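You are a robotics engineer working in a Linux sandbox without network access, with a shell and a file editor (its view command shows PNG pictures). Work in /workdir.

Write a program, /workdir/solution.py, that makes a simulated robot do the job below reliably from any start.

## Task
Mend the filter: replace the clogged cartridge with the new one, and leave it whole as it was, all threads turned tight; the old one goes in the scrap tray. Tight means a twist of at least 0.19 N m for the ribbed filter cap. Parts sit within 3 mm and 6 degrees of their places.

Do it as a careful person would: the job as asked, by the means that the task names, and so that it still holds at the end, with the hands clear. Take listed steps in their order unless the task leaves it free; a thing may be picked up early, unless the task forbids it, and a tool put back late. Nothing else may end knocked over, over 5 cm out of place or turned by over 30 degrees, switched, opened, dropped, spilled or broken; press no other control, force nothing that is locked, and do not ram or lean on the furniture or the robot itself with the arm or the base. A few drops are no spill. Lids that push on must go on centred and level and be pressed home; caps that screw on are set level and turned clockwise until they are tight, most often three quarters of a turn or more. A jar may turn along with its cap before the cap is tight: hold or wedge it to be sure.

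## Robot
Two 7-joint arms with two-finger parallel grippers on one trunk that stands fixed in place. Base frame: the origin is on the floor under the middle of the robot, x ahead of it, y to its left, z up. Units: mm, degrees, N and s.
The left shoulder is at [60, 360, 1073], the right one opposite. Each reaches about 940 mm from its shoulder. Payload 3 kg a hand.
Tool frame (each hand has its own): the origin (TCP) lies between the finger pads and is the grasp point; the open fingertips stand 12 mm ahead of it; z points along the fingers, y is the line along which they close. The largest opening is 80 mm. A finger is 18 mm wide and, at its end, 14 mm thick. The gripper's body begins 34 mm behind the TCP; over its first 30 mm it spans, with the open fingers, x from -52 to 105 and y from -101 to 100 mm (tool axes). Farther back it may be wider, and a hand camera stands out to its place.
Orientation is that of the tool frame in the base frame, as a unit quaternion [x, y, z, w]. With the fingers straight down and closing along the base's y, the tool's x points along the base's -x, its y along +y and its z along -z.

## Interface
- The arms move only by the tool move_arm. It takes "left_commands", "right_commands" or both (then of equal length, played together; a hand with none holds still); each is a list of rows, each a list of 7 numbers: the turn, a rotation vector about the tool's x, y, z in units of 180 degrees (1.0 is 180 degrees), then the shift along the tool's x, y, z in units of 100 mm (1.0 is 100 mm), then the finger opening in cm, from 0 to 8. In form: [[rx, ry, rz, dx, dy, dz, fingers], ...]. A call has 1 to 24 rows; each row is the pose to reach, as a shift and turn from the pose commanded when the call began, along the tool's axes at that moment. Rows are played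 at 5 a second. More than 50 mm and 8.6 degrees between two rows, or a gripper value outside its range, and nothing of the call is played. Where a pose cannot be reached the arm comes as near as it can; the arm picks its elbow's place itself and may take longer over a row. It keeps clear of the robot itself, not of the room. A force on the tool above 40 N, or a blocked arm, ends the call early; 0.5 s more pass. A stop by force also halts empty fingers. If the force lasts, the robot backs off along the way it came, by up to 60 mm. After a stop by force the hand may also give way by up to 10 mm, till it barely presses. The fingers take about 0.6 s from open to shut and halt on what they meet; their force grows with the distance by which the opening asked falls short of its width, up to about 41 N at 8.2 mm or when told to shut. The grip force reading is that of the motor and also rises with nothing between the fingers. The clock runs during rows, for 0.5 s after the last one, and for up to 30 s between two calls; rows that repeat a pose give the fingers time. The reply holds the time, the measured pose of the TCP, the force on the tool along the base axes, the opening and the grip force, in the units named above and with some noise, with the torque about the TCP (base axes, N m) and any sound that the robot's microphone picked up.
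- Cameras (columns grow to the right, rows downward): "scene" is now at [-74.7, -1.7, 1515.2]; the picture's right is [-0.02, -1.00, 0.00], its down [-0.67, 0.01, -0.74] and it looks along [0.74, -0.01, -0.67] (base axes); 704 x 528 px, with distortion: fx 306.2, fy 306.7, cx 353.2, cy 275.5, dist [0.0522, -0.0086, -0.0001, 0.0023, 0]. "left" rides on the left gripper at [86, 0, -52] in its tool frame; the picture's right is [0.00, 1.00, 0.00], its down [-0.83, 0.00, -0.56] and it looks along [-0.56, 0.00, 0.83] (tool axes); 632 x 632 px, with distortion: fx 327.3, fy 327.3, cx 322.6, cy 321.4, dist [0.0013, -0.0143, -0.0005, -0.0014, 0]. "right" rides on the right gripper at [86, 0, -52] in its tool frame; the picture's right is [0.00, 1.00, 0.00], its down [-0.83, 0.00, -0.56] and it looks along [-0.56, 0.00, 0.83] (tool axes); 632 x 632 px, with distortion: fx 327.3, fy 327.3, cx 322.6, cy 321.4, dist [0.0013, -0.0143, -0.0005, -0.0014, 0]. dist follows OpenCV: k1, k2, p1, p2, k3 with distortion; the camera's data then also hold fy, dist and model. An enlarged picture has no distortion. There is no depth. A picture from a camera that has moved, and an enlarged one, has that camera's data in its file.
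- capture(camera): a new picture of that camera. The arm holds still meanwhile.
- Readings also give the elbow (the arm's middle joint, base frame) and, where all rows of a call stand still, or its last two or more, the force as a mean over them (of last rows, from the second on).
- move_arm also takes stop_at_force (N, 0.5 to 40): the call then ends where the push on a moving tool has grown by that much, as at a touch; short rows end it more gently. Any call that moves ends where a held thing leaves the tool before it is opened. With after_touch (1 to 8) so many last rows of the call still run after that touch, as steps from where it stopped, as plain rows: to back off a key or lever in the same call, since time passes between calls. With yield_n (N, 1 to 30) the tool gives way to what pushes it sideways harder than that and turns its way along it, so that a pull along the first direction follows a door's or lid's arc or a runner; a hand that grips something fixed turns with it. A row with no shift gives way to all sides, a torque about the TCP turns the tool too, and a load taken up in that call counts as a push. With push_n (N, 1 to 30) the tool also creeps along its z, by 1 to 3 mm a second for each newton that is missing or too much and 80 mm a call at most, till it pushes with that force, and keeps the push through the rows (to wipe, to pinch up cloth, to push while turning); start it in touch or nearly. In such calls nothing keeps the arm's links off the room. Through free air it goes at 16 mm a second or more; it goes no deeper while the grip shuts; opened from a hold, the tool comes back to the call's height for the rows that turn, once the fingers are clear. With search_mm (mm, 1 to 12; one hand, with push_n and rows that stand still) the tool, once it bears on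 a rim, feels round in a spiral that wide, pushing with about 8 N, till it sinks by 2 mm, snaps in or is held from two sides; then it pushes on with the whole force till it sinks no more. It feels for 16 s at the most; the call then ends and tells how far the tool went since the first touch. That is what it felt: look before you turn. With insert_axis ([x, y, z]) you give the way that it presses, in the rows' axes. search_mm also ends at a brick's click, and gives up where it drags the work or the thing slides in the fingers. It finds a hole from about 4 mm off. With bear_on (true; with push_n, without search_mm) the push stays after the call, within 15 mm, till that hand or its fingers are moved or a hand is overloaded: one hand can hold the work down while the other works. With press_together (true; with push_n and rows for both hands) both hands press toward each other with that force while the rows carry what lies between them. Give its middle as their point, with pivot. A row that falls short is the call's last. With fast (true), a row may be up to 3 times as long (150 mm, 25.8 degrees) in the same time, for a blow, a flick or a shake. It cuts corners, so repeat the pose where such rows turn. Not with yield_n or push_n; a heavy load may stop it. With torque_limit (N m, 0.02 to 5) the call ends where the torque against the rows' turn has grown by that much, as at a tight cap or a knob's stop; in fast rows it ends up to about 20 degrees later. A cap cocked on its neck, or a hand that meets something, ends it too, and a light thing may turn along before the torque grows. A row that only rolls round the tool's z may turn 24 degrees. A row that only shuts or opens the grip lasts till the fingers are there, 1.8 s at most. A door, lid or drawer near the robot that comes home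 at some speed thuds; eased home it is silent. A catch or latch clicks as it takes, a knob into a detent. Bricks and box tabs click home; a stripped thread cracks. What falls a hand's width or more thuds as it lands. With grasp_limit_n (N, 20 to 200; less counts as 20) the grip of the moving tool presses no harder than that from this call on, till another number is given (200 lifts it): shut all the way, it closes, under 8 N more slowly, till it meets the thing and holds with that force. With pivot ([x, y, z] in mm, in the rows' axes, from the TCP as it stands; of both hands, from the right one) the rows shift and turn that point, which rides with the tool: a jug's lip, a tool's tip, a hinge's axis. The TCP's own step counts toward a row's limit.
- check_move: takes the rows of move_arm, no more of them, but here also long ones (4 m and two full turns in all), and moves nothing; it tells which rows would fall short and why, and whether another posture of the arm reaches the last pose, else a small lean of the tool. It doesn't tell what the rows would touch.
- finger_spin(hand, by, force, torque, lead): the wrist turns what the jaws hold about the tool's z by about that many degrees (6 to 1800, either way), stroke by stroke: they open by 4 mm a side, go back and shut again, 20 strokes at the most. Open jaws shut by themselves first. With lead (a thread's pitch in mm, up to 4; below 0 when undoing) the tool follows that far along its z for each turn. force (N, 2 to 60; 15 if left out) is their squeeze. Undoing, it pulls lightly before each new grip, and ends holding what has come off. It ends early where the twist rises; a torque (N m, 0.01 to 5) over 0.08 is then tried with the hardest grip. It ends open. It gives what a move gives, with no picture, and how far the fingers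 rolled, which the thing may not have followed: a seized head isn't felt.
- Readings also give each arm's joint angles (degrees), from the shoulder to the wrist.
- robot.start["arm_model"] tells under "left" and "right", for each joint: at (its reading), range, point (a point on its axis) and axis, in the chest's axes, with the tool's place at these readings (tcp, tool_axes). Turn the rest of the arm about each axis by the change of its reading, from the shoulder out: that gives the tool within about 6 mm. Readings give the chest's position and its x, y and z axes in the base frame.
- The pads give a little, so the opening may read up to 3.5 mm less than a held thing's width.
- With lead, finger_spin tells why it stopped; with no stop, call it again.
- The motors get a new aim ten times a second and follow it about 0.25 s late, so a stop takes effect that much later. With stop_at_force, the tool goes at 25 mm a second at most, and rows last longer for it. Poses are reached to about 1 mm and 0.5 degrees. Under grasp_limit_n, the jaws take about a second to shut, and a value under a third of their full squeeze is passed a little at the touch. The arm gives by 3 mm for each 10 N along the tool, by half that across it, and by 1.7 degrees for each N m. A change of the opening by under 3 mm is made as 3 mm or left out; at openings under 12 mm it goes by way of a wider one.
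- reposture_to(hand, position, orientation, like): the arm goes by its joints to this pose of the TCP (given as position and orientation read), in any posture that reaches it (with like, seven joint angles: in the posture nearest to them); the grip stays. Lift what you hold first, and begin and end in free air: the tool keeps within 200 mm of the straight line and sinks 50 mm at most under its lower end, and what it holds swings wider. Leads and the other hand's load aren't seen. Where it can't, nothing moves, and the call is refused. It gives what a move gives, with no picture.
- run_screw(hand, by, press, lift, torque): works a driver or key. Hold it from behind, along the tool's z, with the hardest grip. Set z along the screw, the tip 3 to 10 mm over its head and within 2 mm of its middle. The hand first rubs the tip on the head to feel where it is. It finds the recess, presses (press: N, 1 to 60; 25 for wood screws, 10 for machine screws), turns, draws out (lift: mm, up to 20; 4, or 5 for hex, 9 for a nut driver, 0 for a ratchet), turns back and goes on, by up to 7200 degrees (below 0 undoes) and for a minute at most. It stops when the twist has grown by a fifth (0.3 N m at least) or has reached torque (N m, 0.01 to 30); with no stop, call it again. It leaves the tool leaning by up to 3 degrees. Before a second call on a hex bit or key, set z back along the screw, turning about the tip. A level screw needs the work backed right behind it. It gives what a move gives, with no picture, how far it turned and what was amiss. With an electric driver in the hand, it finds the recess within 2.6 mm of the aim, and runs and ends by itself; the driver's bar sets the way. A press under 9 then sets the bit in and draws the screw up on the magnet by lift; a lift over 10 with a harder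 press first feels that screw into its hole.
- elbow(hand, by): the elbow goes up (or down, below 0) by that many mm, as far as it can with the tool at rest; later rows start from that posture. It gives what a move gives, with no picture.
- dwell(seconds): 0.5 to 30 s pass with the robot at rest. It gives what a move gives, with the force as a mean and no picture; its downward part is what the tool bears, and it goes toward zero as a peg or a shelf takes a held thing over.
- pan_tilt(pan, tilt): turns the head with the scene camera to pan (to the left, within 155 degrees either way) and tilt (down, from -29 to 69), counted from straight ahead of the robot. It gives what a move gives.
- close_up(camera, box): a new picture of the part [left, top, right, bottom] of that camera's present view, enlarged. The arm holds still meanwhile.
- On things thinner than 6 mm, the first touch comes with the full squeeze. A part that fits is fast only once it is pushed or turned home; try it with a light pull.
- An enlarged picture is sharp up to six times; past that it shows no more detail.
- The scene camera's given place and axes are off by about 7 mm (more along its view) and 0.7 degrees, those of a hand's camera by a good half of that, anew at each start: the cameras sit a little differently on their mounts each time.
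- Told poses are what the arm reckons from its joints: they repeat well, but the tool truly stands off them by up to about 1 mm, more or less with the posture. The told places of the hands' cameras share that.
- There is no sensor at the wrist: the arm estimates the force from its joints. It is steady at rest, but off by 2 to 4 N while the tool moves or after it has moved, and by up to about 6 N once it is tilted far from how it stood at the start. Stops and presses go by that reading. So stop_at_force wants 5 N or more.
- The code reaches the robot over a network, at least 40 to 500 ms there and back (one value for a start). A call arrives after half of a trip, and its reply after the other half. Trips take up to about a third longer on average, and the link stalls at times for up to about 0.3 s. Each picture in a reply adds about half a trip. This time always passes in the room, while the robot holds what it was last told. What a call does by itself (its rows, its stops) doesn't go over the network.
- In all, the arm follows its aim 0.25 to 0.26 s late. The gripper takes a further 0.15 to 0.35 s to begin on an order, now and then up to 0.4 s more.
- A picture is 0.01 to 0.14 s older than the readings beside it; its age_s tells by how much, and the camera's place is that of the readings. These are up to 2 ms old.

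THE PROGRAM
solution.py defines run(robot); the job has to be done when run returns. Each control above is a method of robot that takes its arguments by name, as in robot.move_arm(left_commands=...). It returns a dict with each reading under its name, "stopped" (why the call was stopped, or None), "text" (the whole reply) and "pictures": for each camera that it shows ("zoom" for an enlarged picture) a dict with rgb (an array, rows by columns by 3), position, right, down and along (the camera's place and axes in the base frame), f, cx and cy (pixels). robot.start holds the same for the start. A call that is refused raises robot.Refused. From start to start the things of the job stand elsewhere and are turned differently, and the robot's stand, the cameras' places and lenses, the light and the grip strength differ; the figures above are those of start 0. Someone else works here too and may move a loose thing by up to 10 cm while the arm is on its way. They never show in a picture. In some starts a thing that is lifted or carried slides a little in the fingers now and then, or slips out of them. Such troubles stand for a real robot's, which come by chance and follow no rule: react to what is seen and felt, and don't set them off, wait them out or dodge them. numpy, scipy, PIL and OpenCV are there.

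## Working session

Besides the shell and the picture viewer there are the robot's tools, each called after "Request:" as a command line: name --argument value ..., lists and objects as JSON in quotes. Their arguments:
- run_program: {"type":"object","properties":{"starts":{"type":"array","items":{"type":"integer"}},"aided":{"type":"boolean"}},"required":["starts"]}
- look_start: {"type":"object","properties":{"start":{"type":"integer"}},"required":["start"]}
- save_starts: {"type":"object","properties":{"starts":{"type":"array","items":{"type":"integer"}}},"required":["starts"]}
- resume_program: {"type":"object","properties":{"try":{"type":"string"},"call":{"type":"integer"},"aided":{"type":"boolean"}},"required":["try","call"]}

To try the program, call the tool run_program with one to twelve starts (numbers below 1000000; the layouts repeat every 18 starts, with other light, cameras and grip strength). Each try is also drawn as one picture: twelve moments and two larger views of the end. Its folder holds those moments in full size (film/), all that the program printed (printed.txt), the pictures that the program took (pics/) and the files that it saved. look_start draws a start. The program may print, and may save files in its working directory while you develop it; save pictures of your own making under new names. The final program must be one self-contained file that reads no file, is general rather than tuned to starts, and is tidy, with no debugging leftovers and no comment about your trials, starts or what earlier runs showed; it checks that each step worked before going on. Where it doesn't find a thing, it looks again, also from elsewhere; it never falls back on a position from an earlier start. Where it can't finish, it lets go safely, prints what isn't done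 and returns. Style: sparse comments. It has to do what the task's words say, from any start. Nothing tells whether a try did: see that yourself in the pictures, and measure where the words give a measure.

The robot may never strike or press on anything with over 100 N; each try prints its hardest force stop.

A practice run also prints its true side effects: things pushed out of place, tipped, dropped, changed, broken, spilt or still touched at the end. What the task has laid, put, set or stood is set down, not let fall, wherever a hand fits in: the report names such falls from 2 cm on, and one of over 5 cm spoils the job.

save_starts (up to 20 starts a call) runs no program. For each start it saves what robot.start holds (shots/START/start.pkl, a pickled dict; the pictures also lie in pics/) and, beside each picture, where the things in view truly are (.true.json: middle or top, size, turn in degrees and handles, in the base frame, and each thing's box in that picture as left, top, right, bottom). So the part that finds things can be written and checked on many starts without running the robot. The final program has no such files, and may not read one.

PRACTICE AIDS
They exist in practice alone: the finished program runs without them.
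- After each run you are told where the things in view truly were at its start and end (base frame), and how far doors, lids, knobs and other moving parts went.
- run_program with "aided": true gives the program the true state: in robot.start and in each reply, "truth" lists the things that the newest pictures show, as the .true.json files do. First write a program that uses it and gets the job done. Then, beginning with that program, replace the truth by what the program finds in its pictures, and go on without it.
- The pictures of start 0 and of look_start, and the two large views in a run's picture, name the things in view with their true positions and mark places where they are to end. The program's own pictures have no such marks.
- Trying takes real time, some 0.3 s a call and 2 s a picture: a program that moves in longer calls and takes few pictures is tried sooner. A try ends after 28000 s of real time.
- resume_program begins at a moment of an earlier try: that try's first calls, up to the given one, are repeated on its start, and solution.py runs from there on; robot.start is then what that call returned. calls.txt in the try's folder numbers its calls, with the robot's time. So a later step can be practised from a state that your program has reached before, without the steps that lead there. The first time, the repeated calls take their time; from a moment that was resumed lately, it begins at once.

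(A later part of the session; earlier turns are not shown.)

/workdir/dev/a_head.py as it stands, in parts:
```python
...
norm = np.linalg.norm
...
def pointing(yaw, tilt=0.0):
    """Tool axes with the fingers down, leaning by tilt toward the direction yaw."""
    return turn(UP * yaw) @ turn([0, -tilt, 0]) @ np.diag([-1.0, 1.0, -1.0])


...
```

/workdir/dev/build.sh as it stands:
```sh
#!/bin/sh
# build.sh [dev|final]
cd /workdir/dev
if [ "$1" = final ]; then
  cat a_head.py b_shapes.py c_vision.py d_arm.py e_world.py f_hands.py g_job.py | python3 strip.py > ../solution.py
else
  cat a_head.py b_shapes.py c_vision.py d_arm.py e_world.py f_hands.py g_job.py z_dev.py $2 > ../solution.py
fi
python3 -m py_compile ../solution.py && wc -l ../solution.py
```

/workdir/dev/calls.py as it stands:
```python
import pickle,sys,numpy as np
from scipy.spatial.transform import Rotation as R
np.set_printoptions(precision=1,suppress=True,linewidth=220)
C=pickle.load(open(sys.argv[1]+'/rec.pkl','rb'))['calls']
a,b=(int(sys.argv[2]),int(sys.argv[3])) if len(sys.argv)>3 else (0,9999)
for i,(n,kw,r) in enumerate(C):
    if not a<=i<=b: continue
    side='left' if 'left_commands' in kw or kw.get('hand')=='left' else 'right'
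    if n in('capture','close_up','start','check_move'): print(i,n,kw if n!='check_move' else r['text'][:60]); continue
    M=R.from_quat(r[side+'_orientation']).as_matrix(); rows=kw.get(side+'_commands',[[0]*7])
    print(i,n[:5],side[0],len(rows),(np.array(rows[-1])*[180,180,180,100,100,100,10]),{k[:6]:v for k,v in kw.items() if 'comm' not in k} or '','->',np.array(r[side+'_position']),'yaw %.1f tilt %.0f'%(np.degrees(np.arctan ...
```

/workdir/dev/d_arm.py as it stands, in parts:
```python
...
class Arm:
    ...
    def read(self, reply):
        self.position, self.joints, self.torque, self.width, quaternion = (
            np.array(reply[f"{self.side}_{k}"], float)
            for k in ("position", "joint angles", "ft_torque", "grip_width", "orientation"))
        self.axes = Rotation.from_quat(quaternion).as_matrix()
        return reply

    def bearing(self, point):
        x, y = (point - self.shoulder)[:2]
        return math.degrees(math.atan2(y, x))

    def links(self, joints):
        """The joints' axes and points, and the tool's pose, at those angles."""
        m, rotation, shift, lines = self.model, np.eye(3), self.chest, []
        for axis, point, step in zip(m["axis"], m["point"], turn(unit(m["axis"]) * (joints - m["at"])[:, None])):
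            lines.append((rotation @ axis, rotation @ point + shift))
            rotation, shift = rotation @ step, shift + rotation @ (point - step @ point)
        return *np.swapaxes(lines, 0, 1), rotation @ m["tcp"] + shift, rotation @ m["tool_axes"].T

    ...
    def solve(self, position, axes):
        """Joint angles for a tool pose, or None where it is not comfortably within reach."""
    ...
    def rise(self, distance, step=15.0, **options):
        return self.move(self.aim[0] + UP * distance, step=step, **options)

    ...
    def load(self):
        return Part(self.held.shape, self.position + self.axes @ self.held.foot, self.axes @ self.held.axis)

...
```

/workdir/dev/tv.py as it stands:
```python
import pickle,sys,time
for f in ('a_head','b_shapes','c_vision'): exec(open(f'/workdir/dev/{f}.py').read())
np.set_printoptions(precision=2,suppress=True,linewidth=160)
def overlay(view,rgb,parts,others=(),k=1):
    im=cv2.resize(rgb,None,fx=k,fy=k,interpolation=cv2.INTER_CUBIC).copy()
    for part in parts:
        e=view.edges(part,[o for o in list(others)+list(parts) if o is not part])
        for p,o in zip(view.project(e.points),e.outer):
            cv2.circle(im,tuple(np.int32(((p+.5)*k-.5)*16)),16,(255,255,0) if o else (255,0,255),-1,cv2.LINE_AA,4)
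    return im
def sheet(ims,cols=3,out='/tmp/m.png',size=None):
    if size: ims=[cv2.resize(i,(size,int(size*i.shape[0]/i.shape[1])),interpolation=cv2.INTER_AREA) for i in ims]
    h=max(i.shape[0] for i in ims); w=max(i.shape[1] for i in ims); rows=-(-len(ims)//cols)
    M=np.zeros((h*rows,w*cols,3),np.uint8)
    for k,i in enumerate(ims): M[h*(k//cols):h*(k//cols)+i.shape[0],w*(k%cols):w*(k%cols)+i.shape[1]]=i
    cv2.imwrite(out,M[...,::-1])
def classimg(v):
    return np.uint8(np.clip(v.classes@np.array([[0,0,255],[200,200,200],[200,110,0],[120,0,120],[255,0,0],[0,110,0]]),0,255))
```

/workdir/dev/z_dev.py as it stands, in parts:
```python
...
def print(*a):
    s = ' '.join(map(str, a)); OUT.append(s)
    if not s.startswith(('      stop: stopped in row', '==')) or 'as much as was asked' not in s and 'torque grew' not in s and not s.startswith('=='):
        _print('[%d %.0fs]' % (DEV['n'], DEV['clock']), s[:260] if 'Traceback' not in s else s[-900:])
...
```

```bash
cd /workdir; cat dev/c_vision.py; cat dev/x_cfg.py dev/x_drop.py; cat dev/lv.py
```

```text
# ---------------------------------------------------------------- vision

Edges = namedtuple("Edges", "points normals colours outer")


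def sample(image, pixels):
    flat = np.float32(pixels).reshape(-1, pixels.shape[-2], 2)
    values = cv2.remap(image, flat, None, cv2.INTER_LINEAR, borderMode=cv2.BORDER_REPLICATE)
    return values.reshape(pixels.shape[:-1] + image.shape[2:])


class Camera:
    """What is learnt about a camera: how it sits on its mount, and the table's colour in it."""

    def __init__(self, name):
        self.name = name
        self.error = np.zeros(6)
        self.table_colour = None


class View:
    """A picture with its geometry and colour classes. jaws: pose and opening of its hand."""

    def __init__(self, camera, picture, jaws=None):
        self.camera, self.jaws = camera, jaws
        self.told_eye = np.array(picture["position"], float)
        self.told_axes = np.column_stack([picture[k] for k in ("right", "down", "along")])
        self.f = np.array([picture["f"], picture.get("fy", picture["f"])])
        self.centre = np.array([picture["cx"], picture["cy"]])
        self.dist = picture.get("dist", np.zeros(5))
        rgb = np.float32(picture["rgb"])
        self.size = np.array(rgb.shape[1::-1])
        self.tone = np.sqrt(rgb + 4) * 16
        self.blurred = {}
        smooth = cv2.GaussianBlur(rgb, (0, 0), 0.9) + 4
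        u, v = (np.log(smooth[..., k] / smooth[..., 1]) for k in (0, 2))
        greenish = (u < -0.12) & (v < -0.1)
        if camera.table_colour is None or greenish.mean() > 0.1:
            camera.table_colour = np.median(smooth[greenish], 0)
        red, green, blue = camera.table_colour
        u, v = u - math.log(red / green) - 0.24, v - math.log(blue / green) - 0.14
        light = smooth.max(2) / green
        is_blue = ramp(v - u, 0.22, 0.38) * ramp(v, 0.05, 0.2)
        grey = ramp(u, -0.18, -0.1) * ramp(v, -0.35, -0.2) * (1 - is_blue)
        self.classes = np.float32(np.dstack([
            is_blue,
            grey * ramp(u, 0.35, 0.2) * ramp(light, 0.4, 0.6),
            ramp(u, 0.12, 0.28) * ramp(v + 0.45 * u, 0.05, -0.1),
            np.maximum(grey * ramp(u, 0.85, 0.65) * ramp(light, 0.8, 0.6), ramp(smooth.mean(2) / green, 0.3, 0.2)),
            ramp(u, 0.6, 0.8) * ramp(v, -0.55, -0.4),
            ramp(u, -0.1, -0.16) * ramp(v, 0.05, -0.03)]))

    def pose(self, error=None):
        error = self.camera.error if error is None else error
        return self.told_eye + self.told_axes @ error[:3], self.told_axes @ turn(error[3:])

    @property
    def eye(self):
        return self.pose()[0]

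    def project(self, points, error=None):
        eye, axes = self.pose(error)
        c = (points - eye) @ axes
        x, y = (np.clip(c[..., k] / np.maximum(c[..., 2], 1), -1.6, 1.6) for k in (0, 1))
        k1, k2, p1, p2, k3 = self.dist
        r2 = x * x + y * y
        radial = 1 + r2 * (k1 + r2 * (k2 + r2 * k3))
        return np.stack([x * radial + 2 * p1 * x * y + p2 * (r2 + 2 * x * x),
                         y * radial + 2 * p2 * x * y + p1 * (r2 + 2 * y * y)], -1) * self.f + self.centre

    def shows(self, pixels):
        return ((pixels > 2) & (pixels < self.size - 3)).all(-1)

    def scale(self, point):
        """Pixels to the mm at that point."""
        eye, axes = self.pose()
        return self.f[0] / max((point - eye) @ axes[:, 2], 30)

    def soft(self, sigma):
        sigma = 0.6 * 1.2 ** round(math.log(max(sigma / 0.6, 1), 1.2))
        if sigma not in self.blurred:
            self.blurred = dict(list(self.blurred.items())[-2:])
            self.blurred[sigma] = cv2.GaussianBlur(self.tone, (0, 0), sigma)
        return self.blurred[sigma]

    def in_hand(self, points):
        position, axes, opening = self.jaws
        x, y, z = np.moveaxis((points - position) @ axes, -1, 0)
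        y = np.abs(y) - opening / 2
        finger = (abs(x) < 11) & (z < 13) & (y > 0.5) & (y < 17 + 0.8 * np.maximum(-z - 5, 0))
        return finger | ((z < -33) & (abs(x) < 35) & (y < 70))

    def edges(self, part, others=(), spacing=2.5):
        """The part's edges that can be seen here; normals of outer ones point away from it."""
        eye = self.eye
        points, tangents, colours = part.edges(eye, spacing)
        rays = unit(eye - points)
        steps = np.arange(1.0, 125, 1.5)[:, None]
        ahead = points[:, None] + steps * rays[:, None]
        hidden = part.contains(ahead).any(1)
        for other in others:
            hidden |= other.contains(ahead).any(1)
        if self.jaws:
            hidden |= self.in_hand(ahead[:, ::2][:, :25]).any(1)
        points, tangents, colours, rays = (a[~hidden] for a in (points, tangents, colours, rays))
        normals = unit(np.cross(tangents, rays))
        line = np.arange(-110, 110, 2.0)[:, None] * rays[:, None]

        def covered(offset):
            return part.contains((points + offset * normals)[:, None] + line).any(1)

        plus, minus = covered(2), covered(-2)
        normals[plus] *= -1
        return Edges(points, normals, colours, (plus != minus) & ~covered(0.1))

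    def across(self, edges):
        at = self.project(edges.points)
        return at, unit(self.project(edges.points + 0.1 * edges.normals) - at)

    def match(self, edges, shifts, reach):
        """For each shift of the part, how well its outline parts its colour from another."""
        edges = Edges(*(a[edges.outer] for a in edges))
        if len(edges.points) < 8:
            return np.zeros(len(shifts))
        gap = max(reach * self.scale(edges.points.mean(0)), 1.2)
        step = gap * self.across(edges)[1]
        at = self.project(edges.points + shifts[:, None])
        image = self.soft(gap / 2.5)
        contrast = norm(sample(image, at + step) - sample(image, at - step), axis=-1)
        pixels = (np.clip(at + s * step + 0.5, 0, self.size - 1).astype(int) for s in (-1.8, -1, 1))
        deep, inside, outside = (self.classes[p[..., 1], p[..., 0], edges.colours] for p in pixels)
        seen = self.shows(at)
        merit = np.maximum(deep, inside) * np.maximum(contrast / (contrast + 25), 0.8 * (1 - outside)) * seen
        return merit.sum(1) / np.maximum(seen.sum(1), 0.7 * seen.shape[1])

    def trace(self, edges, reach):
        """The picture's own edges within reach: their pixels, directions and weights."""
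        at, normals = self.across(edges)
        if not len(at):
            return at, normals, np.zeros(0)
        width = max(reach * self.scale(edges.points.mean(0)), 1.5)
        offsets = np.linspace(-width, width, 21)
        gap = max(width / 6, 0.7)
        pixels = at[:, None] + offsets[:, None] * normals[:, None]
        along = gap * 1.5 * normals[:, None, ::-1] * [1, -1]
        image = self.soft(gap * 0.8)
        change = sum(sample(image, pixels + k * along + gap * normals[:, None])
                     - sample(image, pixels + k * along - gap * normals[:, None]) for k in (-1, 0, 1))
        strength = norm(change, axis=-1) / 3
        peaks = (strength[:, 1:-1] > strength[:, :-2]) & (strength[:, 1:-1] >= strength[:, 2:])
        best = np.argmax(peaks * strength[:, 1:-1] * np.exp(-(offsets[1:-1] / width) ** 2), 1) + 1
        rows = np.arange(len(at))
        a, b, c = (strength[rows, best + k] for k in (-1, 0, 1))
        found = offsets[best] + np.clip((a - c) / (2 * np.minimum(a - 2 * b + c, -1e-6)), -0.5, 0.5) * width / 10
        weights = peaks.any(1) * self.shows(at) * ramp(b, 3, 18)
        return at + found[:, None] * normals, normals, weights


def moved(part, change):
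    rotation = turn(frame(part.axis)[:, :2] @ change[3:5])
    axis = rotation @ part.axis
    return Part(part.shape, part.middle + change[:3] - axis * part.shape.height / 2, axis), rotation


def fit(views, part, others=(), give=(10, 10, 10, 5, 5), reaches=(3, 2, 1, 0.7), camera=None):
    """Lays the part on the pictures' edges. give: how far its place (mm) and lean (degrees)
    may be off. With camera, that camera's mounting error is found as well."""
    spread = np.r_[give, (4, 4, 4, 0.5, 0.5, 0.5) if camera else ()]
    first, x = part, np.r_[np.zeros(5), camera.error if camera else ()]
    for reach in reaches:
        traces = []
        for view in views:
            edges = view.edges(part, others)
            local = (edges.points - part.middle) @ moved(first, x)[1]
            traces.append((view, local, view.scale(part.middle), *view.trace(edges, reach)))
        weights = np.concatenate([t[-1] for t in traces])

        def misses(x):
            now, rotation = moved(first, x)
            return np.concatenate([
                ((view.project(local @ rotation.T + now.middle, x[5:] if view.camera is camera else None)
                  - found) * normals).sum(1) / scale for view, local, scale, found, normals, _ in traces])

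        for _ in range(4):
            miss = misses(x)
            slopes = np.column_stack([(misses(x + 0.01 * e) - miss) / 0.01 for e in np.eye(len(x))])
            w = weights / (1 + (miss / (0.35 * reach)) ** 2) / reach ** 2
            x = x - np.linalg.solve(slopes.T * w @ slopes + np.diag(spread ** -2.0),
                                    slopes.T * w @ miss + x / spread ** 2)
        part = moved(first, x)[0]
        if camera:
            camera.error = x[5:]
    return part


def merit(view, part, others=(), reach=1.2):
    return view.match(view.edges(part, others), np.zeros((1, 3)), reach)[0]


def mean_merit(views, part, others):
    return np.mean([merit(view, part, others) for view in views])


def likeness(views, part, others):
    """Like merit, but counts the inner edges too: they tell poses with the same outline apart."""
    return np.mean([merit(view, part, others) + view.trace(view.edges(part, others), 1)[2].mean() / 2
                    for view in views])


def slide(views, part, span, others=(), directions=np.eye(3)[:2]):
    """The part shifted by up to span along the directions to where it matches best."""
    while span > 2.5:
        line = np.linspace(-span, span, 17)
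        shifts = np.array(list(itertools.product(line, repeat=len(directions)))) @ directions
        scores = sum(view.match(view.edges(part, others, 4), shifts, max(span / 8, 1.5)) for view in views)
        part = part.shifted(shifts[np.argmax(scores - 1e-4 * norm(shifts, axis=1))])
        span /= 4
    return part


def follow(views, part, others, span, directions):
    """(merit, part): the part where it is expected or, if that matches clearly better, shifted and tilted."""
    def rated(start, give, reaches):
        found = fit(views, start, others, give, reaches)
        return mean_merit(views, found, others), found

    best, shifted = rated(part, (1, 1, 1, 2, 2), (2, 1, 0.7)), slide(views, part, span, others, directions)
    for lean, gain in ((2, 0.05), (12, 0.12)) if span else ():
        other = rated(shifted, (2, 2, 2, lean, lean), (5, 3, 2, 1, 0.7))
        if other[0] > best[0] + gain:
            best = other
    return best



DROP_SHAPES = [('stopper', False), ('stopper', False), ('old cartridge', False), ('new cartridge', False), ('cap', False), ('cap', True)]
DROP_CALLS = [0, 1, 1, 1]


# ---- test harness: lets a held part fall once, at a random moment
import os, random
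random.seed(os.urandom(8))
DROP = dict(shape=random.choice(DROP_SHAPES), skip=random.choice(DROP_CALLS), done=False)
_play = Arm.play
def _play_and_drop(self, steps, **options):
    if self.held and not DROP['done'] and self.held.shape.name == DROP['shape'][0] and norm(steps[-1][1]) > 15 and not options:
        if (DROP['shape'][0] == 'cap') and (DROP['shape'][1] != (NEW in JOB[0].bench.parts and JOB[0].inside(NEW))):
            return _play(self, steps, **options)
        DROP['skip'] -= 1
        if DROP['skip'] < 0:
            DROP['done'] = True
            k = random.randint(1, len(steps))
            held, self.held = self.held, None
            self.opening = 0.0
            rows = steps[:k]
            self.robot.move_arm(**{self.side + '_commands': [[*map(float, np.r_[np.divide(w, 180), np.divide(d, 100)]), 0 if i < k - 3 else (self.width + 8) / 10] for i, (w, d) in enumerate(rows + rows[-1:] * (k < 4) * 2)]})
            self.read(self.robot.move_arm(**{self.side + '_commands': [[0] * 6 + [(self.width + 3) / 10]] * 2}))
            self.read(self.robot.move_arm(**{self.side + '_commands': [[0] * 7] * 2}))
            self.aim = self.position, self.axes
            print('TEST DROP', DROP['shape'], self.position.round())
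            raise Trouble(f"the {held.shape.name} slipped out of the fingers")
    return _play(self, steps, **options)
Arm.play = _play_and_drop
JOB = []
_job_init = Job.__init__
def _keep(self, robot):
    _job_init(self, robot); JOB.append(self)
Job.__init__ = _keep
import pickle,glob,sys,time,os
for f in ('a_head','b_shapes','c_vision','d_arm','e_world'): exec(open(f'/workdir/dev/{f}.py').read())
exec('def overlay'+open('/workdir/dev/tv.py').read().split('def overlay')[1])
np.set_printoptions(precision=2,suppress=True,linewidth=180)
NAMES={s.name:s for s in (NEW,OLD,CAP,STOPPER,BODY)}
TRUE_NAMES = {NEW: 'cartridge', OLD: 'clogged cartridge', CAP: 'ribbed filter cap', STOPPER: 'cartridge stopper', BODY: 'washer filter body'}
class Run:
    def __init__(s,d):
        s.d=d; R=pickle.load(open(d+'/rec.pkl','rb')); s.calls=R['calls']; s.logged=R['views']
        files=[f for f in sorted(glob.glob(d+'/pics/*.png'),key=lambda f:int(os.path.basename(f).split('_')[0])) if not os.path.basename(f).startswith('000')]
        ns=[i for i,c in enumerate(s.calls) if i and c[2].get('pictures')]
        s.file=dict(zip(ns,files)) if len(ns)==len(files) else None
        s.err={}
        for tag,n,cam,err,*_ in s.logged: s.err[cam]=err
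    def rgb(s,n): return cv2.imread(s.file[n])[...,::-1].copy()
    def view(s,n):
        (k,p),=s.calls[n][2]['pictures'].items(); name='scene' if k=='zoom' else k
        cam=Camera(name); cam.error=s.err.get(name,np.zeros(6)).copy()
        for m in sorted(s.file):
            (kk,pp),=s.calls[m][2]['pictures'].items()
            if kk==name and m<n: View(cam,dict(pp,rgb=s.rgb(m))); break
        r=next(c[2] for c in s.calls[n::-1] if 'left_position' in c[2]); jaws=None
        if name!='scene': jaws=(np.array(r[name+'_position']),Rotation.from_quat(r[name+'_orientation']).as_matrix(),r[name+'_grip_width'])
        return View(cam,dict(p,rgb=s.rgb(n)),jaws)
    def truth(s,n,shape):
        for t in s.calls[n][2].get('truth',[]):
            if t['name']==TRUE_NAMES[shape] and 'centre' in t: return t
    def parts(s,n):
        out=[]
        for tag,m,cam,err,jaws,mem,foot,axis in s.logged:
            if m==n:
                sh=NAMES[mem[0][0]]
                for nm,h in mem[1:]: sh=sh.under(NAMES[nm],h)
                out.append((tag,Part(sh,foot,axis)))
        return out
def crop(view,im,point,mm,k,size=420):
    c=(view.project(point)+.5)*k; h=mm*view.scale(point)*k
    M=np.array([[size/2/h,0,size/2-c[0]*size/2/h],[0,size/2/h,size/2-c[1]*size/2/h]])
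    return cv2.warpAffine(im,M,(size,size),flags=cv2.INTER_AREA)
def bench_of(r,upto):
    b=Bench(); n=[l[1] for l in r.logged if l[0]=='new'][0]; v=r.view(n); b.level=741.; b.chart(v); b.find_card(v); b.find_tray(v)
    return b
```

```bash
cd /workdir; python3 dev/calls.py runs/029_start8 100 125 | cut -c1-260; echo; python3 dev/calls.py runs/029_start1 60 75 | cut -c1-260
```

```text
100 check_move every row is in reach
101 move_ r 18 [ -0.    0.   80.   -0.1   0.7 -14.6  80. ]  -> [ 603.3 -152.   887.7] yaw 21.1 tilt 0 w 80.0 F [0.3, -0.8, 0.3] Tz 0.1 [ 11  20   9 120  -5  39   3] 
102 capture {'camera': 'right'}
103 check_move every row is in reach
104 move_ r 18 [ -0.    0.1 -80.    0.1  -0.1  14.8  80. ]  -> [ 603.7 -151.9  872.4] yaw 100.9 tilt 0 w 80.0 F [0.6, -0.7, 0.3] Tz -0.04 [ -1  23  22 120 -14  38 -70] 
105 capture {'camera': 'right'}
106 check_move every row is in reach
107 move_ r 18 [ -0.   -0.   80.    0.1  -0.1 -14.9  80. ]  -> [ 603.6 -152.4  887.9] yaw 21.0 tilt 0 w 80.0 F [0.1, -0.2, 0.9] Tz -0.01 [ 11  20   9 120  -5  39   3] 
108 capture {'camera': 'right'}
109 check_move every row is in reach
110 move_ r 24 [  31.4   -5.5 -102.1   28.1   14.9   58.7   54.9]  -> [ 571.4 -147.9  829.1] yaw 128.8 tilt 28 w 55.0 F [0.5, -1.7, -0.5] Tz 0.14 [ 26  23  -8 130 -80   8 -27] 
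111 move_ r 12 [  5.3  12.  -47.5 -16.8  18.7  17.2  54.9]  -> [ 557.4 -146.4  801.8] yaw 172.9 tilt 40 w 55.0 F [0.0, -2.3, -1.2] Tz 0.12 [  33   26  -10  128 -120   18  -30] 
112 capture {'camera': 'right'}
113 move_ r 13 [  0.    0.1  -0.  -29.    0.1  34.3  54.9] {'stop_a': 9} -> [ 557.8 -147.2  757.7] yaw 172.9 tilt 40 w 55.0 F [0.1, -2.8, -0.4] Tz 0.3 [  31   33   -7  124 -126   20  -23] 
114 move_ r 2 [0. 0. 0. 0. 0. 0. 0.] {'grasp_': 200} -> [ 557.4 -147.   757.6] yaw 173.0 tilt 41 w 33.0 F [-0.4, -2.6, -0.3] Tz 0.32 [  31   33   -7  125 -127   21  -22] 
115 move_ r 10 [ 0.   0.   0.   7.8  0.  -9.1  0. ] {'stop_a': 10} -> [ 557.5 -147.2  769.5] yaw 173.0 tilt 41 w 33.0 F [-1.5, -3.0, -1.3] Tz 0.29 [  31   31   -8  126 -126   20  -24] 
116 move_ r 4 [  0.    0.    0.   11.7  -0.1 -13.6   0. ]  -> [ 558.2 -146.5  786.9] yaw 173.0 tilt 41 w 33.0 F [0.0, -2.8, 0.0] Tz 0.18 [  32   28   -9  127 -123   19  -27] 
117 check_move every row is in reach
118 move_ r 18 [   0.     0.     0.   129.6    0.  -152.     0. ]  -> [ 557.3 -146.6  986.6] yaw 173.0 tilt 41 w 32.9 F [0.1, -2.2, -0.8] Tz 0.17 [ 34   0 -12 140 -78  18 -80] 
119 move_ r 24 [   8.5   14.2 -106.4    1.7   95.4    1.4    0. ]  -> [ 548.5 -241.4  986.6] yaw -74.0 tilt 44 w 32.9 F [0.0, -2.9, -0.3] Tz 0.32 [  86  -13  -82  140 -123    3 -164] 
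120 move_ r 23 [-14.3   4.5 -99.1 -83.1 -23.6 -20.7   0. ]  -> [ 542.1 -305.   987.8] yaw 8.3 tilt 48 w 32.9 F [0.4, -0.5, -2.5] Tz 0.14 [  86  -25  -88  135 -164   -4 -207] 
121 move_ r 6 [ -0.   -0.    0.  -29.2  13.3 -29.2   0. ]  -> [ 542.  -305.1 1030.7] yaw 8.3 tilt 48 w 32.9 F [-0.2, -2.5, -0.8] Tz 0.09 [  76  -21  -77  133 -162  -10 -205] 
122 check_move right hand would fall short: row 5, 6, 7, 8, 9, 10, 11, 12, 
123 check_move every row is in reach
124 move_ r 5 [ -0.   -0.    0.  -20.2   9.2 -20.2   0. ]  -> [ 541.7 -304.5 1060.4] yaw 8.3 tilt 48 w 32.9 F [-0.4, -1.3, -1.2] Tz 0.07 [  68  -19  -69  131 -161  -14 -204] 

60 move_ r 18 [ -0.1  -0.   79.5  -3.9   0.2 -15.3  80. ]  -> [ 603.4 -288.9  919.2] yaw 7.5 tilt 0 w 80.0 F [-0.9, -0.7, -0.2] Tz -0.14 [ 19  12 -11 127   3  40  -2] 
61 capture {'camera': 'right'}
62 check_move every row is in reach
63 move_ r 16 [-18.2 -58.1 -31.5   0.   -0.9  33.4  54.9]  -> [ 603.7 -289.7  885.6] yaw 42.1 tilt 60 w 55.0 F [-1.1, 0.5, 0.8] Tz -0.09 [  -9   15   10  137  120   39 -153] 
64 capture {'camera': 'right'}
65 move_ r 13 [-0.  -0.1 -0.1 38.9 -0.  22.6 54.9] {'stop_a': 9} -> [ 603.9 -289.9  840.8] yaw 42.2 tilt 60 w 55.0 F [-1.5, -0.2, 0.7] Tz -0.1 [  -7   21    7  135  124   42 -160] 
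66 move_ r 2 [0. 0. 0. 0. 0. 0. 0.] {'grasp_': 200} -> [ 603.9 -289.9  840.9] yaw 42.2 tilt 60 w 32.6 F [-1.5, -0.2, 0.7] Tz -0.09 [  -7   21    7  135  124   42 -160] 
67 move_ r 10 [  0.    0.    0.  -10.4  -0.   -6.    0. ] {'stop_a': 10} -> [ 603.6 -290.   852.2] yaw 42.2 tilt 60 w 32.6 F [-1.8, -0.8, 0.1] Tz -0.14 [  -7   20    7  135  123   41 -158] 
68 move_ r 4 [  0.    0.    0.  -15.8   0.   -9.    0. ]  -> [ 603.3 -289.3  870.8] yaw 42.2 tilt 60 w 32.6 F [-2.3, -0.5, -0.5] Tz -0.25 [  -7   17    8  136  122   40 -156] 
69 check_move every row is in reach
70 move_ r 23 [-13.8  84.2 -51.1 -28.8 -28.3  26.8   0. ]  -> [ 650.5 -284.9  882.8] yaw 90.5 tilt 30 w 32.6 F [0.0, 0.4, -1.1] Tz -0.01 [ 63  41 -53 112   4  48 -77] 
71 capture {'camera': 'right'}
72 move_ r 10 [ -0.2   0.2   0.2 -50.3   0.3  86.    0. ]  -> [ 650.6 -284.6  812.2] yaw 90.2 tilt 30 w 32.6 F [-0.3, 0.4, -0.9] Tz 0.04 [ 58  48 -47 111   8  42 -77] stopped in row 7 (right hand):
73 move_ r 13 [   0.     0.     0.    68.    -0.3 -117.8    0. ]  -> [ 650.6 -285.2  947.5] yaw 90.2 tilt 30 w 32.6 F [-0.2, 0.0, -0.9] Tz -0.12 [ 66  34 -57 111   0  54 -77] 
74 check_move every row is in reach
75 move_ r 5 [  0.    0.    0.   14.8  -0.1 -25.6   0. ]  -> [ 650.4 -284.7  976.9] yaw 90.2 tilt 30 w 32.6 F [-0.3, 0.1, -1.0] Tz 0.07 [ 68  32 -60 110  -1  57 -78] 
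```

```bash
cd /workdir; cat > /tmp/q3.py <<'E'
import pickle,glob,numpy as np
np.set_printoptions(precision=0,suppress=True,linewidth=200)
for d in sorted(glob.glob('runs/02[0-2]_*')):
    try: C=pickle.load(open(d+'/rec.pkl','rb'))['calls']
    except Exception: continue
    out=[]
    for s in ('left','right'):
        q=np.array([c[2][s+'_joint angles'] for c in C if s+'_joint angles' in c[2]])
        out.append((np.percentile(abs(q[:,2]),[50,90,100]),np.percentile(abs(q[:,4]),[50,90,100]),q[:,5].min()))
    print(d,len(C),*out[0],'|',*out[1])
E
python3 /tmp/q3.py; python3 - <<'E'
import pickle,numpy as np
s=pickle.load(open('/workdir/shots/0/start.pkl','rb'))
print(s['arm_model']['right']['range'], s['arm_model']['left']['range'])
import json
print(json.load(open('/workdir/shots/0/pics/000_scene.true.json')))
E
```

```text
runs/020_start106 317 [ 1.  9. 20.] [ 0.  3. 20.] 0.2 | [ 5. 15. 26.] [ 4. 13. 18.] -5.4
runs/020_start107 289 [ 1. 10. 29.] [ 0.  6. 20.] -9.8 | [ 2. 22. 27.] [ 1. 20. 23.] -3.8
runs/020_start108 418 [ 1.  6. 23.] [ 1.  6. 22.] 3.9 | [ 2. 16. 26.] [ 1. 13. 19.] -9.8
runs/020_start109 292 [ 4.  9. 35.] [ 1.  3. 23.] -12.4 | [ 5. 17. 26.] [ 2.  8. 16.] -21.9
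runs/020_start110 279 [ 1. 12. 30.] [ 1.  3. 22.] -7.6 | [ 2. 14. 30.] [ 2. 12. 19.] -11.1
runs/020_start111 449 [ 0.  8. 27.] [ 0.  5. 28.] 7.7 | [ 2. 11. 26.] [ 1.  8. 19.] -9.1
runs/020_start112 633 [ 1.  1. 27.] [ 0.  1. 22.] -4.3 | [ 4. 18. 24.] [ 2. 19. 22.] -2.8
runs/020_start113 709 [ 4. 16. 30.] [ 2. 11. 80.] -13.8 | [ 1. 11. 44.] [ 0.  5. 25.] -18.6
runs/020_start114 317 [ 0.  5. 29.] [ 0.  3. 23.] -5.1 | [ 8. 32. 42.] [ 7. 32. 59.] -8.7
runs/020_start115 287 [ 1. 24. 46.] [ 0. 12. 25.] -18.0 | [ 1. 19. 31.] [ 0. 12. 15.] -18.2
runs/020_start116 296 [ 0.  8. 32.] [ 0.  3. 22.] -11.1 | [ 4. 21. 31.] [ 3. 16. 20.] -9.6
runs/020_start117 544 [ 0.  6. 21.] [ 0.  3. 23.] 2.0 | [ 4. 15. 20.] [ 2. 15. 18.] -2.4
runs/021_start200 261 [ 0.  7. 29.] [ 0.  5. 21.] -8.3 | [ 5. 19. 29.] [ 3. 14. 19.] -11.7
runs/021_start201 264 [ 2.  8. 27.] [ 0.  4. 28.] 7.4 | [ 7. 15. 25.] [ 5. 13. 18.] -8.6
runs/021_start202 266 [ 2.  9. 27.] [ 1.  6. 22.] -3.9 | [ 1. 21. 23.] [ 1. 19. 20.] -3.2
runs/021_start203 266 [ 0.  8. 30.] [ 0.  3. 25.] -3.6 | [ 9. 18. 32.] [ 5. 10. 16.] -19.3
runs/021_start204 267 [ 2.  6. 28.] [ 1.  4. 23.] -4.8 | [ 4. 20. 28.] [ 3. 16. 20.] -8.8
runs/021_start205 266 [ 0. 11. 33.] [ 0.  4. 15.] -18.8 | [ 2. 22. 31.] [ 1. 13. 14.] -18.4
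runs/021_start206 324 [ 2.  6. 31.] [ 1.  3. 21.] -11.6 | [ 4. 14. 30.] [ 3. 11. 19.] -11.6
runs/021_start207 267 [ 0.  6. 22.] [ 0.  9. 22.] 0.5 | [ 4. 16. 21.] [ 3. 15. 17.] -2.2
runs/021_start208 336 [ 0. 10. 27.] [ 0.  2. 21.] -6.3 | [ 6. 23. 81.] [ 4. 21. 46.] -20.1
runs/021_start209 263 [ 0.  7. 26.] [ 0.  4. 22.] -3.9 | [ 3. 21. 28.] [ 2. 17. 21.] -8.0
runs/021_start210 310 [ 1.  7. 30.] [ 0.  2. 27.] 1.0 | [ 6. 27. 39.] [ 3. 20. 33.] -14.6
runs/021_start211 264 [ 0. 10. 28.] [ 0.  4. 20.] -10.0 | [ 2. 22. 30.] [ 1. 18. 23.] -9.4
runs/022_start106 268 [ 1.  5. 20.] [ 1.  6. 20.] -2.6 | [ 4. 19. 24.] [ 3. 16. 19.] -5.3
runs/022_start108 277 [ 0.  7. 23.] [ 0.  6. 22.] 4.2 | [ 6. 16. 26.] [ 4. 15. 85.] -9.8
runs/022_start112 264 [ 1. 10. 27.] [ 1.  8. 22.] -4.0 | [ 1. 21. 24.] [ 1. 19. 21.] -2.5
runs/022_start115 273 [ 2. 12. 31.] [ 1.  3. 13.] -18.7 | [ 2. 22. 31.] [ 1. 13. 14.] -18.1
runs/022_start206 265 [ 0.  7. 31.] [ 0.  2. 21.] -11.1 | [ 4. 21. 30.] [ 3. 16. 19.] -12.0
runs/022_start208 248 [ 1.  7. 27.] [ 1.  2. 21.] -5.9 | [ 2. 20. 25.] [ 2. 18. 21.] -4.3
[[-164.0, 164.0], [-99.0, 99.0], [-164.0, 164.0], [6.0, 174.0], [-164.0, 164.0], [-33.0, 179.0], [-209.0, 119.0]] [[-164.0, 164.0], [-99.0, 99.0], [-164.0, 164.0], [6.0, 174.0], [-164.0, 164.0], [-33.0, 179.0], [-209.0, 119.0]]
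{'time_s': 0.0, 'things': [{'name': 'washer filter body', 'centre': [741.0, -124.0, 802.0], 'size': [160.0, 150.0, 125.0], 'yaw': -112.0, 'tilt': 0, 'foot_top_z': [740.0, 865.0], 'box': [357, 262, 409, 301]}, {'name': 'cartridge', 'centre': [674.0, -344.0, 794.0], 'size': [34.0, 34.0, 108.0], 'yaw': -13.0, 'tilt': 0, 'foot_top_z': [740.0, 848.0], 'box': [443, 269, 459, 298]}, {'name': 'ribbed filter cap', 'centre': [741.0, -124.0, 882.0], 'size': [54.0, 54.0, 66.0], 'yaw': -112.0, 'tilt': 0, 'foot_top_z': [849.0, 915.0], 'box': [378, 241, 395, 265]}, {'name': 'clogged cartridge', 'centre': [741.0, -124.0, 837.0], 'size': [34.0, 34.0, 108.0], 'yaw': -112.0, 'tilt': 0, 'foot_top_z': [783.0, 891.0], 'box': [380, 265, 390, 277]}, {'name': 'scrap tray', 'top': [670.0, 260.0, 744.0], 'size': [194.0, 144.0], 'yaw': -90.0}, {'name': 'scrap tray', 'centre': [670.0, 260.0, 757.0], 'size': [200.0, 150.0, 35.0], 'yaw': -90.0, 'tilt': 0, 'foot_top_z': [740.0, 775.0], 'box': [241, 276, 307, 315]}]}
```

```bash
cd /workdir/dev; python3 - <<'E'
import pickle,numpy as np
C=pickle.load(open('/workdir/runs/029_start8/rec.pkl','rb'))['calls']
kw=C[117][1]; rows=np.array(kw['right_commands'])
np.set_printoptions(precision=1,suppress=True,linewidth=200)
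print(rows*[180,180,180,100,100,100,10])
open('x_e1.py','w').write('''

ROWS=%r
def _run(robot):
    rows=np.array(ROWS)
    print(robot.check_move(right_commands=rows.tolist())['text'][:400])
    for i in range(1,len(rows)):
        r=rows[i,:3]; alt=r*(1-2/max(norm(r),1e-9))
        if norm(alt-rows[i-1,:3])<norm(r-rows[i-1,:3]): rows[i,:3]=alt
    print(str((rows[:,:3]*180).round()[-8:]))
    print(robot.check_move(right_commands=rows.tolist())['text'][:400])
    print(robot.check_move(right_commands=rows[:-1].tolist())['text'][:400])
    print('arm_model' in robot.start)
    r=robot.elbow(hand='right',by=300); print(r['text'][:100], r['right_joint angles'], r['right_elbow'], r['right_position'], r['clock'])
''' % rows.tolist())
E
./build.sh dev x_e1.py; head -130 /workdir/runs/029_start8/calls.txt | tail -18 | cut -c1-150
```

```text
[[   0.     0.     0.   129.6    0.  -152.     0. ]
 [   1.3    0.2   -9.8  129.8    8.8 -151.8    0. ]
 [   2.5    0.7  -19.7  129.9   17.6 -151.7    0. ]
 [   3.7    1.4  -29.5  130.1   26.3 -151.6    0. ]
 [   4.8    2.3  -39.3  130.2   35.1 -151.5    0. ]
 [   5.8    3.4  -49.1  130.3   43.9 -151.3    0. ]
 [   6.7    4.7  -58.9  130.5   52.6 -151.2    0. ]
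 [   7.5    6.3  -68.7  130.6   61.4 -151.1    0. ]
 [   8.     8.   -78.5  130.8   70.2 -151.     0. ]
 [   8.4   10.   -88.2  130.9   78.9 -150.8    0. ]
 [   8.5   12.2  -97.9  131.1   87.7 -150.7    0. ]
 [   8.4   14.5 -107.6  131.2   96.5 -150.6    0. ]
 [   8.1   17.1 -117.2  131.3  105.2 -150.5    0. ]
 [   7.3   19.8 -126.8  131.5  114.  -150.3    0. ]
 [   6.3   22.7 -136.3  131.6  122.8 -150.2    0. ]
 [   4.8   25.9 -145.7  131.8  131.5 -150.1    0. ]
 [   2.8   29.1 -155.1  131.9  140.3 -150.     0. ]
 [   0.4   32.6 -164.3  132.1  149.1 -149.8    0. ]
 [  -2.7   36.1 -173.4  132.2  157.8 -149.7    0. ]
 [   6.   -36.9  169.1  132.4  166.6 -149.6    0. ]
 [   9.1  -36.4  159.3  132.5  175.4 -149.5    0. ]
 [  12.3  -35.6  149.5  132.6  184.1 -149.3    0. ]
 [  12.3  -35.6  149.5  119.   184.1 -133.4    0. ]]
1612 ../solution.py
107 214.5 s move_arm
108 215.1 s capture
109 216.2 s check_move
110 221.9 s move_arm
111 225.2 s move_arm
112 225.6 s capture
113 229.3 s move_arm
114 231.6 s move_arm
115 234.5 s move_arm
116 236.2 s move_arm
117 236.8 s check_move
118 241.3 s move_arm
119 248.6 s move_arm
120 252.4 s move_arm
121 254.5 s move_arm
122 254.9 s check_move
123 255.3 s check_move
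124 257.2 s move_arm
```

Request:
resume_program --try "029_start8" --call 116

```text
start 8: the program ran to its end; ended at 239 s after 4 calls; force stops 0; side effects: filter cartridge is still touched; picture: runs/030_start8/film.png
truly, at the start (base frame, mm): washer filter body middle [657.0, -13.0, 802.0], turned -88.0 degrees; cartridge middle [680.0, -210.0, 794.0], turned 5.0 degrees; ribbed filter cap middle [657.0, -13.0, 882.0], turned -88.0 degrees; clogged cartridge middle [657.0, -13.0, 837.0], turned -88.0 degrees; scrap tray top [620.0, 210.0, 744.0], turned -90.0 degrees; scrap tray middle [620.0, 210.0, 757.0], turned -90.0 degrees
truly, at the end (base frame, mm): washer filter body middle [657.0, -13.0, 802.0], turned -88.0 degrees; cartridge middle [605.0, -153.0, 786.0], turned -98.0 degrees; ribbed filter cap middle [657.0, -13.0, 882.0], turned -88.0 degrees; clogged cartridge middle [657.0, -13.0, 837.0], turned -88.0 degrees; scrap tray top [620.0, 210.0, 744.0], turned -90.0 degrees; scrap tray middle [620.0, 210.0, 757.0], turned -90.0 degrees; filter leaflet middle [974.0, -172.0, 873.0], turned -79.0 degrees
[1 236s] every row is in reach
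[1 236s] [[   5.   26. -146.]
 [   3.   29. -155.]
 [   0.   33. -164.]
 [  -3.   36. -173.]
 [  -6.   40. -182.]
 [ -11.   44. -191.]
 [ -16.   48. -200.]
 [ -16.   48. -200.]]
[2 236s] extra {'right hand would fall short': 'row 20, 21, 22, 23 (row 20: joint 5, 7 at its end (1 is at the shoulder); short by 8.0 mm and 8.0 degrees; another posture of the arm reaches the last pose)'}
[2 236s] right hand would fall short: row 20, 21, 22, 23 (row 20: joint 5, 7 at its end (1 is at the shoulder); short by 8.0 mm and 8.0 degrees; another posture of the arm reaches the last pose)
[3 236s] extra {'right hand would fall short': 'row 20, 21, 22 (row 20: joint 5, 7 at its end (1 is at the shoulder); short by 8.0 mm and 8.0 degrees; another posture of the arm reaches the last pose)'}
[3 236s] right hand would fall short: row 20, 21, 22 (row 20: joint 5, 7 at its end (1 is at the shoulder); short by 8.0 mm and 8.0 degrees; another posture of the arm reaches the last pose)
[3 236s] True
[4 238s] extra {'right hand out of reach, approached as far as the arm can': 'row 1'}
[4 238s] clock: 238.5
left_position: [420.4, 340.2, 1120.0]
left_orientation: [0.004, 1.0, -0.001, 0.0]
left_ [32.2, 28.9, -9.1, 127.2, -123.5, 19.5, -27.4] [256.1, -251.9, 1310.0] [558.3, -146.4, 787.0] 238.5
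[4 238s] cpu 0 clock 238.5 MB 84
```

```bash
cd /workdir/dev; cat > x_e1.py <<'E'


def _run(robot):
    arm = Arm(robot, 'right'); arm.opening = 0.
    def show(t, r): print(t, r['right_joint angles'], r['right_elbow'], r['right_position'], r['right_orientation'], r['clock'])
    show('now', robot.start)
    q = arm.solve(arm.position, arm.axes); print('nominal', q if q is None else (q.round(), arm.links(q)[1][3].round()))
    if abs(arm.joints[4]) < 100:
        for by in (30, 300):
            show('elbow', arm.read(robot.elbow(hand='right', by=by)))
        arm.aim = arm.position, arm.axes
        arm.rise(-60); show('down', robot.dwell(seconds=0.5))
    else:
        for name, p, axes, like in (('inplace', arm.position, arm.axes, q), ('upright', arm.position, pointing(arm.bearing(arm.position)), 0), ('upright-any', arm.position, pointing(arm.bearing(arm.position)), None), ('rest', np.array([660, -340, 1120.]), pointing(0), 0)):
            kw = {}
            if like is not None: kw['like'] = (arm.solve(p, axes) if like is 0 else like).tolist()
            try: show(name, robot.reposture_to(hand='right', position=p.tolist(), orientation=Rotation.from_matrix(axes).as_quat().tolist(), **kw)); break
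            except robot.Refused as e: print(name, kw, e)
E
./build.sh dev x_e1.py 2>/dev/null
```

```text
1616 ../solution.py
```

Request:
resume_program --try "029_start8" --call 124

```text
start 8: the program ran to its end; ended at 259 s after 4 calls; force stops 0; side effects: filter cartridge is still touched; picture: runs/031_start8/film.png
truly, at the start (base frame, mm): washer filter body middle [657.0, -13.0, 802.0], turned -88.0 degrees; cartridge middle [680.0, -210.0, 794.0], turned 5.0 degrees; ribbed filter cap middle [657.0, -13.0, 882.0], turned -88.0 degrees; clogged cartridge middle [657.0, -13.0, 837.0], turned -88.0 degrees; scrap tray top [620.0, 210.0, 744.0], turned -90.0 degrees; scrap tray middle [620.0, 210.0, 757.0], turned -90.0 degrees
truly, at the end (base frame, mm): washer filter body middle [657.0, -13.0, 802.0], turned -88.0 degrees; cartridge middle [537.0, -290.0, 1016.0], turned 168.0 degrees; ribbed filter cap middle [657.0, -13.0, 882.0], turned -88.0 degrees; clogged cartridge middle [657.0, -13.0, 837.0], turned -88.0 degrees; scrap tray top [620.0, 210.0, 744.0], turned -90.0 degrees; scrap tray middle [620.0, 210.0, 757.0], turned -90.0 degrees
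solution.py:1614: SyntaxWarning: "is" with 'int' literal. Did you mean "=="?
  if like is not None: kw['like'] = (arm.solve(p, axes) if like is 0 else like).tolist()
[0 257s] now [68.5, -19.8, -69.2, 131.1, -161.0, -14.7, -204.2] [103.1, -461.9, 1380.0] [541.8, -304.4, 1060.4] [-0.007, 0.915, 0.171, 0.366] 257.2
[0 257s] nominal (array([ 24., -19., -10., 151.,  81.,   6., -67.]), array([  40., -385., 1398.]))
[0 257s] inplace {'like': [23.836979807339667, -19.335926318000034, -10.181673561457046, 151.334992750626, 81.22120200779423, 6.077235900634284, -66.67422636578704]} it found no way there; nothing moved
[0 257s] upright {'like': [6.539522694164329, -9.963484952104265, 0.05770295266719527, 131.5829001591454, 0.010466755432827313, 58.37488435793489, -0.009026468667428844]} it found no way there; nothing moved
[0 257s] upright-any {} it found no way there; nothing moved
[0 257s] rest {'like': [2.183612452171599, 7.386045452389441, -0.2776512539962817, 101.86887286786137, 0.03759516020462912, 70.73831113529707, 1.8926405972717646]} it found no way there; nothing moved
[0 257s] cpu 0 clock 257.2 MB 85
```

Request:
resume_program --try "029_start1" --call 70

```text
start 1: the program ran to its end; ended at 130 s after 4 calls; force stops 0; side effects: filter cartridge is still touched; picture: runs/032_start1/film.png
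truly, at the start (base frame, mm): washer filter body middle [578.0, -100.0, 802.0], turned -73.0 degrees; cartridge middle [604.0, -290.0, 794.0], turned -173.0 degrees; ribbed filter cap middle [578.0, -100.0, 882.0], turned -73.0 degrees; clogged cartridge middle [578.0, -100.0, 837.0], turned -73.0 degrees; scrap tray top [620.0, 260.0, 744.0], turned -90.0 degrees; scrap tray middle [620.0, 260.0, 757.0], turned -90.0 degrees
truly, at the end (base frame, mm): washer filter body middle [578.0, -100.0, 802.0], turned -73.0 degrees; cartridge middle [651.0, -332.0, 822.0], turned -179.0 degrees; ribbed filter cap middle [578.0, -100.0, 882.0], turned -73.0 degrees; clogged cartridge middle [578.0, -100.0, 837.0], turned -73.0 degrees; scrap tray top [620.0, 260.0, 744.0], turned -90.0 degrees; filter leaflet middle [850.0, -213.0, 873.0], turned -93.0 degrees; scrap tray middle [620.0, 260.0, 757.0], turned -90.0 degrees
solution.py:1614: SyntaxWarning: "is" with 'int' literal. Did you mean "=="?
  if like is not None: kw['like'] = (arm.solve(p, axes) if like is 0 else like).tolist()
[0 124s] now [63.0, 41.4, -53.2, 112.6, 4.2, 48.3, -77.9] [230.9, -171.0, 1278.1] [650.7, -285.3, 882.7] [0.686, -0.681, 0.183, 0.181] 124.3
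[0 124s] nominal (array([ 14.,  27.,   0., 111., -36.,  56., -52.]), array([ 271., -308., 1317.]))
[1 126s] elbow [50.3, 33.3, -39.2, 112.4, -11.4, 48.9, -67.6] [245.1, -218.8, 1301.9] [650.7, -285.6, 882.7] [0.685, -0.681, 0.184, 0.181] 125.6
[2 127s] extra {'right hand out of reach, approached as far as the arm can': 'row 1'}
[2 127s] elbow [44.1, 31.0, -32.4, 112.1, -17.0, 49.8, -63.9] [251.0, -237.0, 1308.0] [650.7, -285.4, 882.6] [0.685, -0.681, 0.184, 0.181] 126.7
[4 130s] down [41.7, 37.8, -30.0, 111.6, -15.8, 44.0, -62.1] [274.0, -224.0, 1279.0] [650.2, -285.4, 822.6] [0.686, -0.681, 0.184, 0.181] 130.0
[4 130s] cpu 0 clock 130.0 MB 85
```

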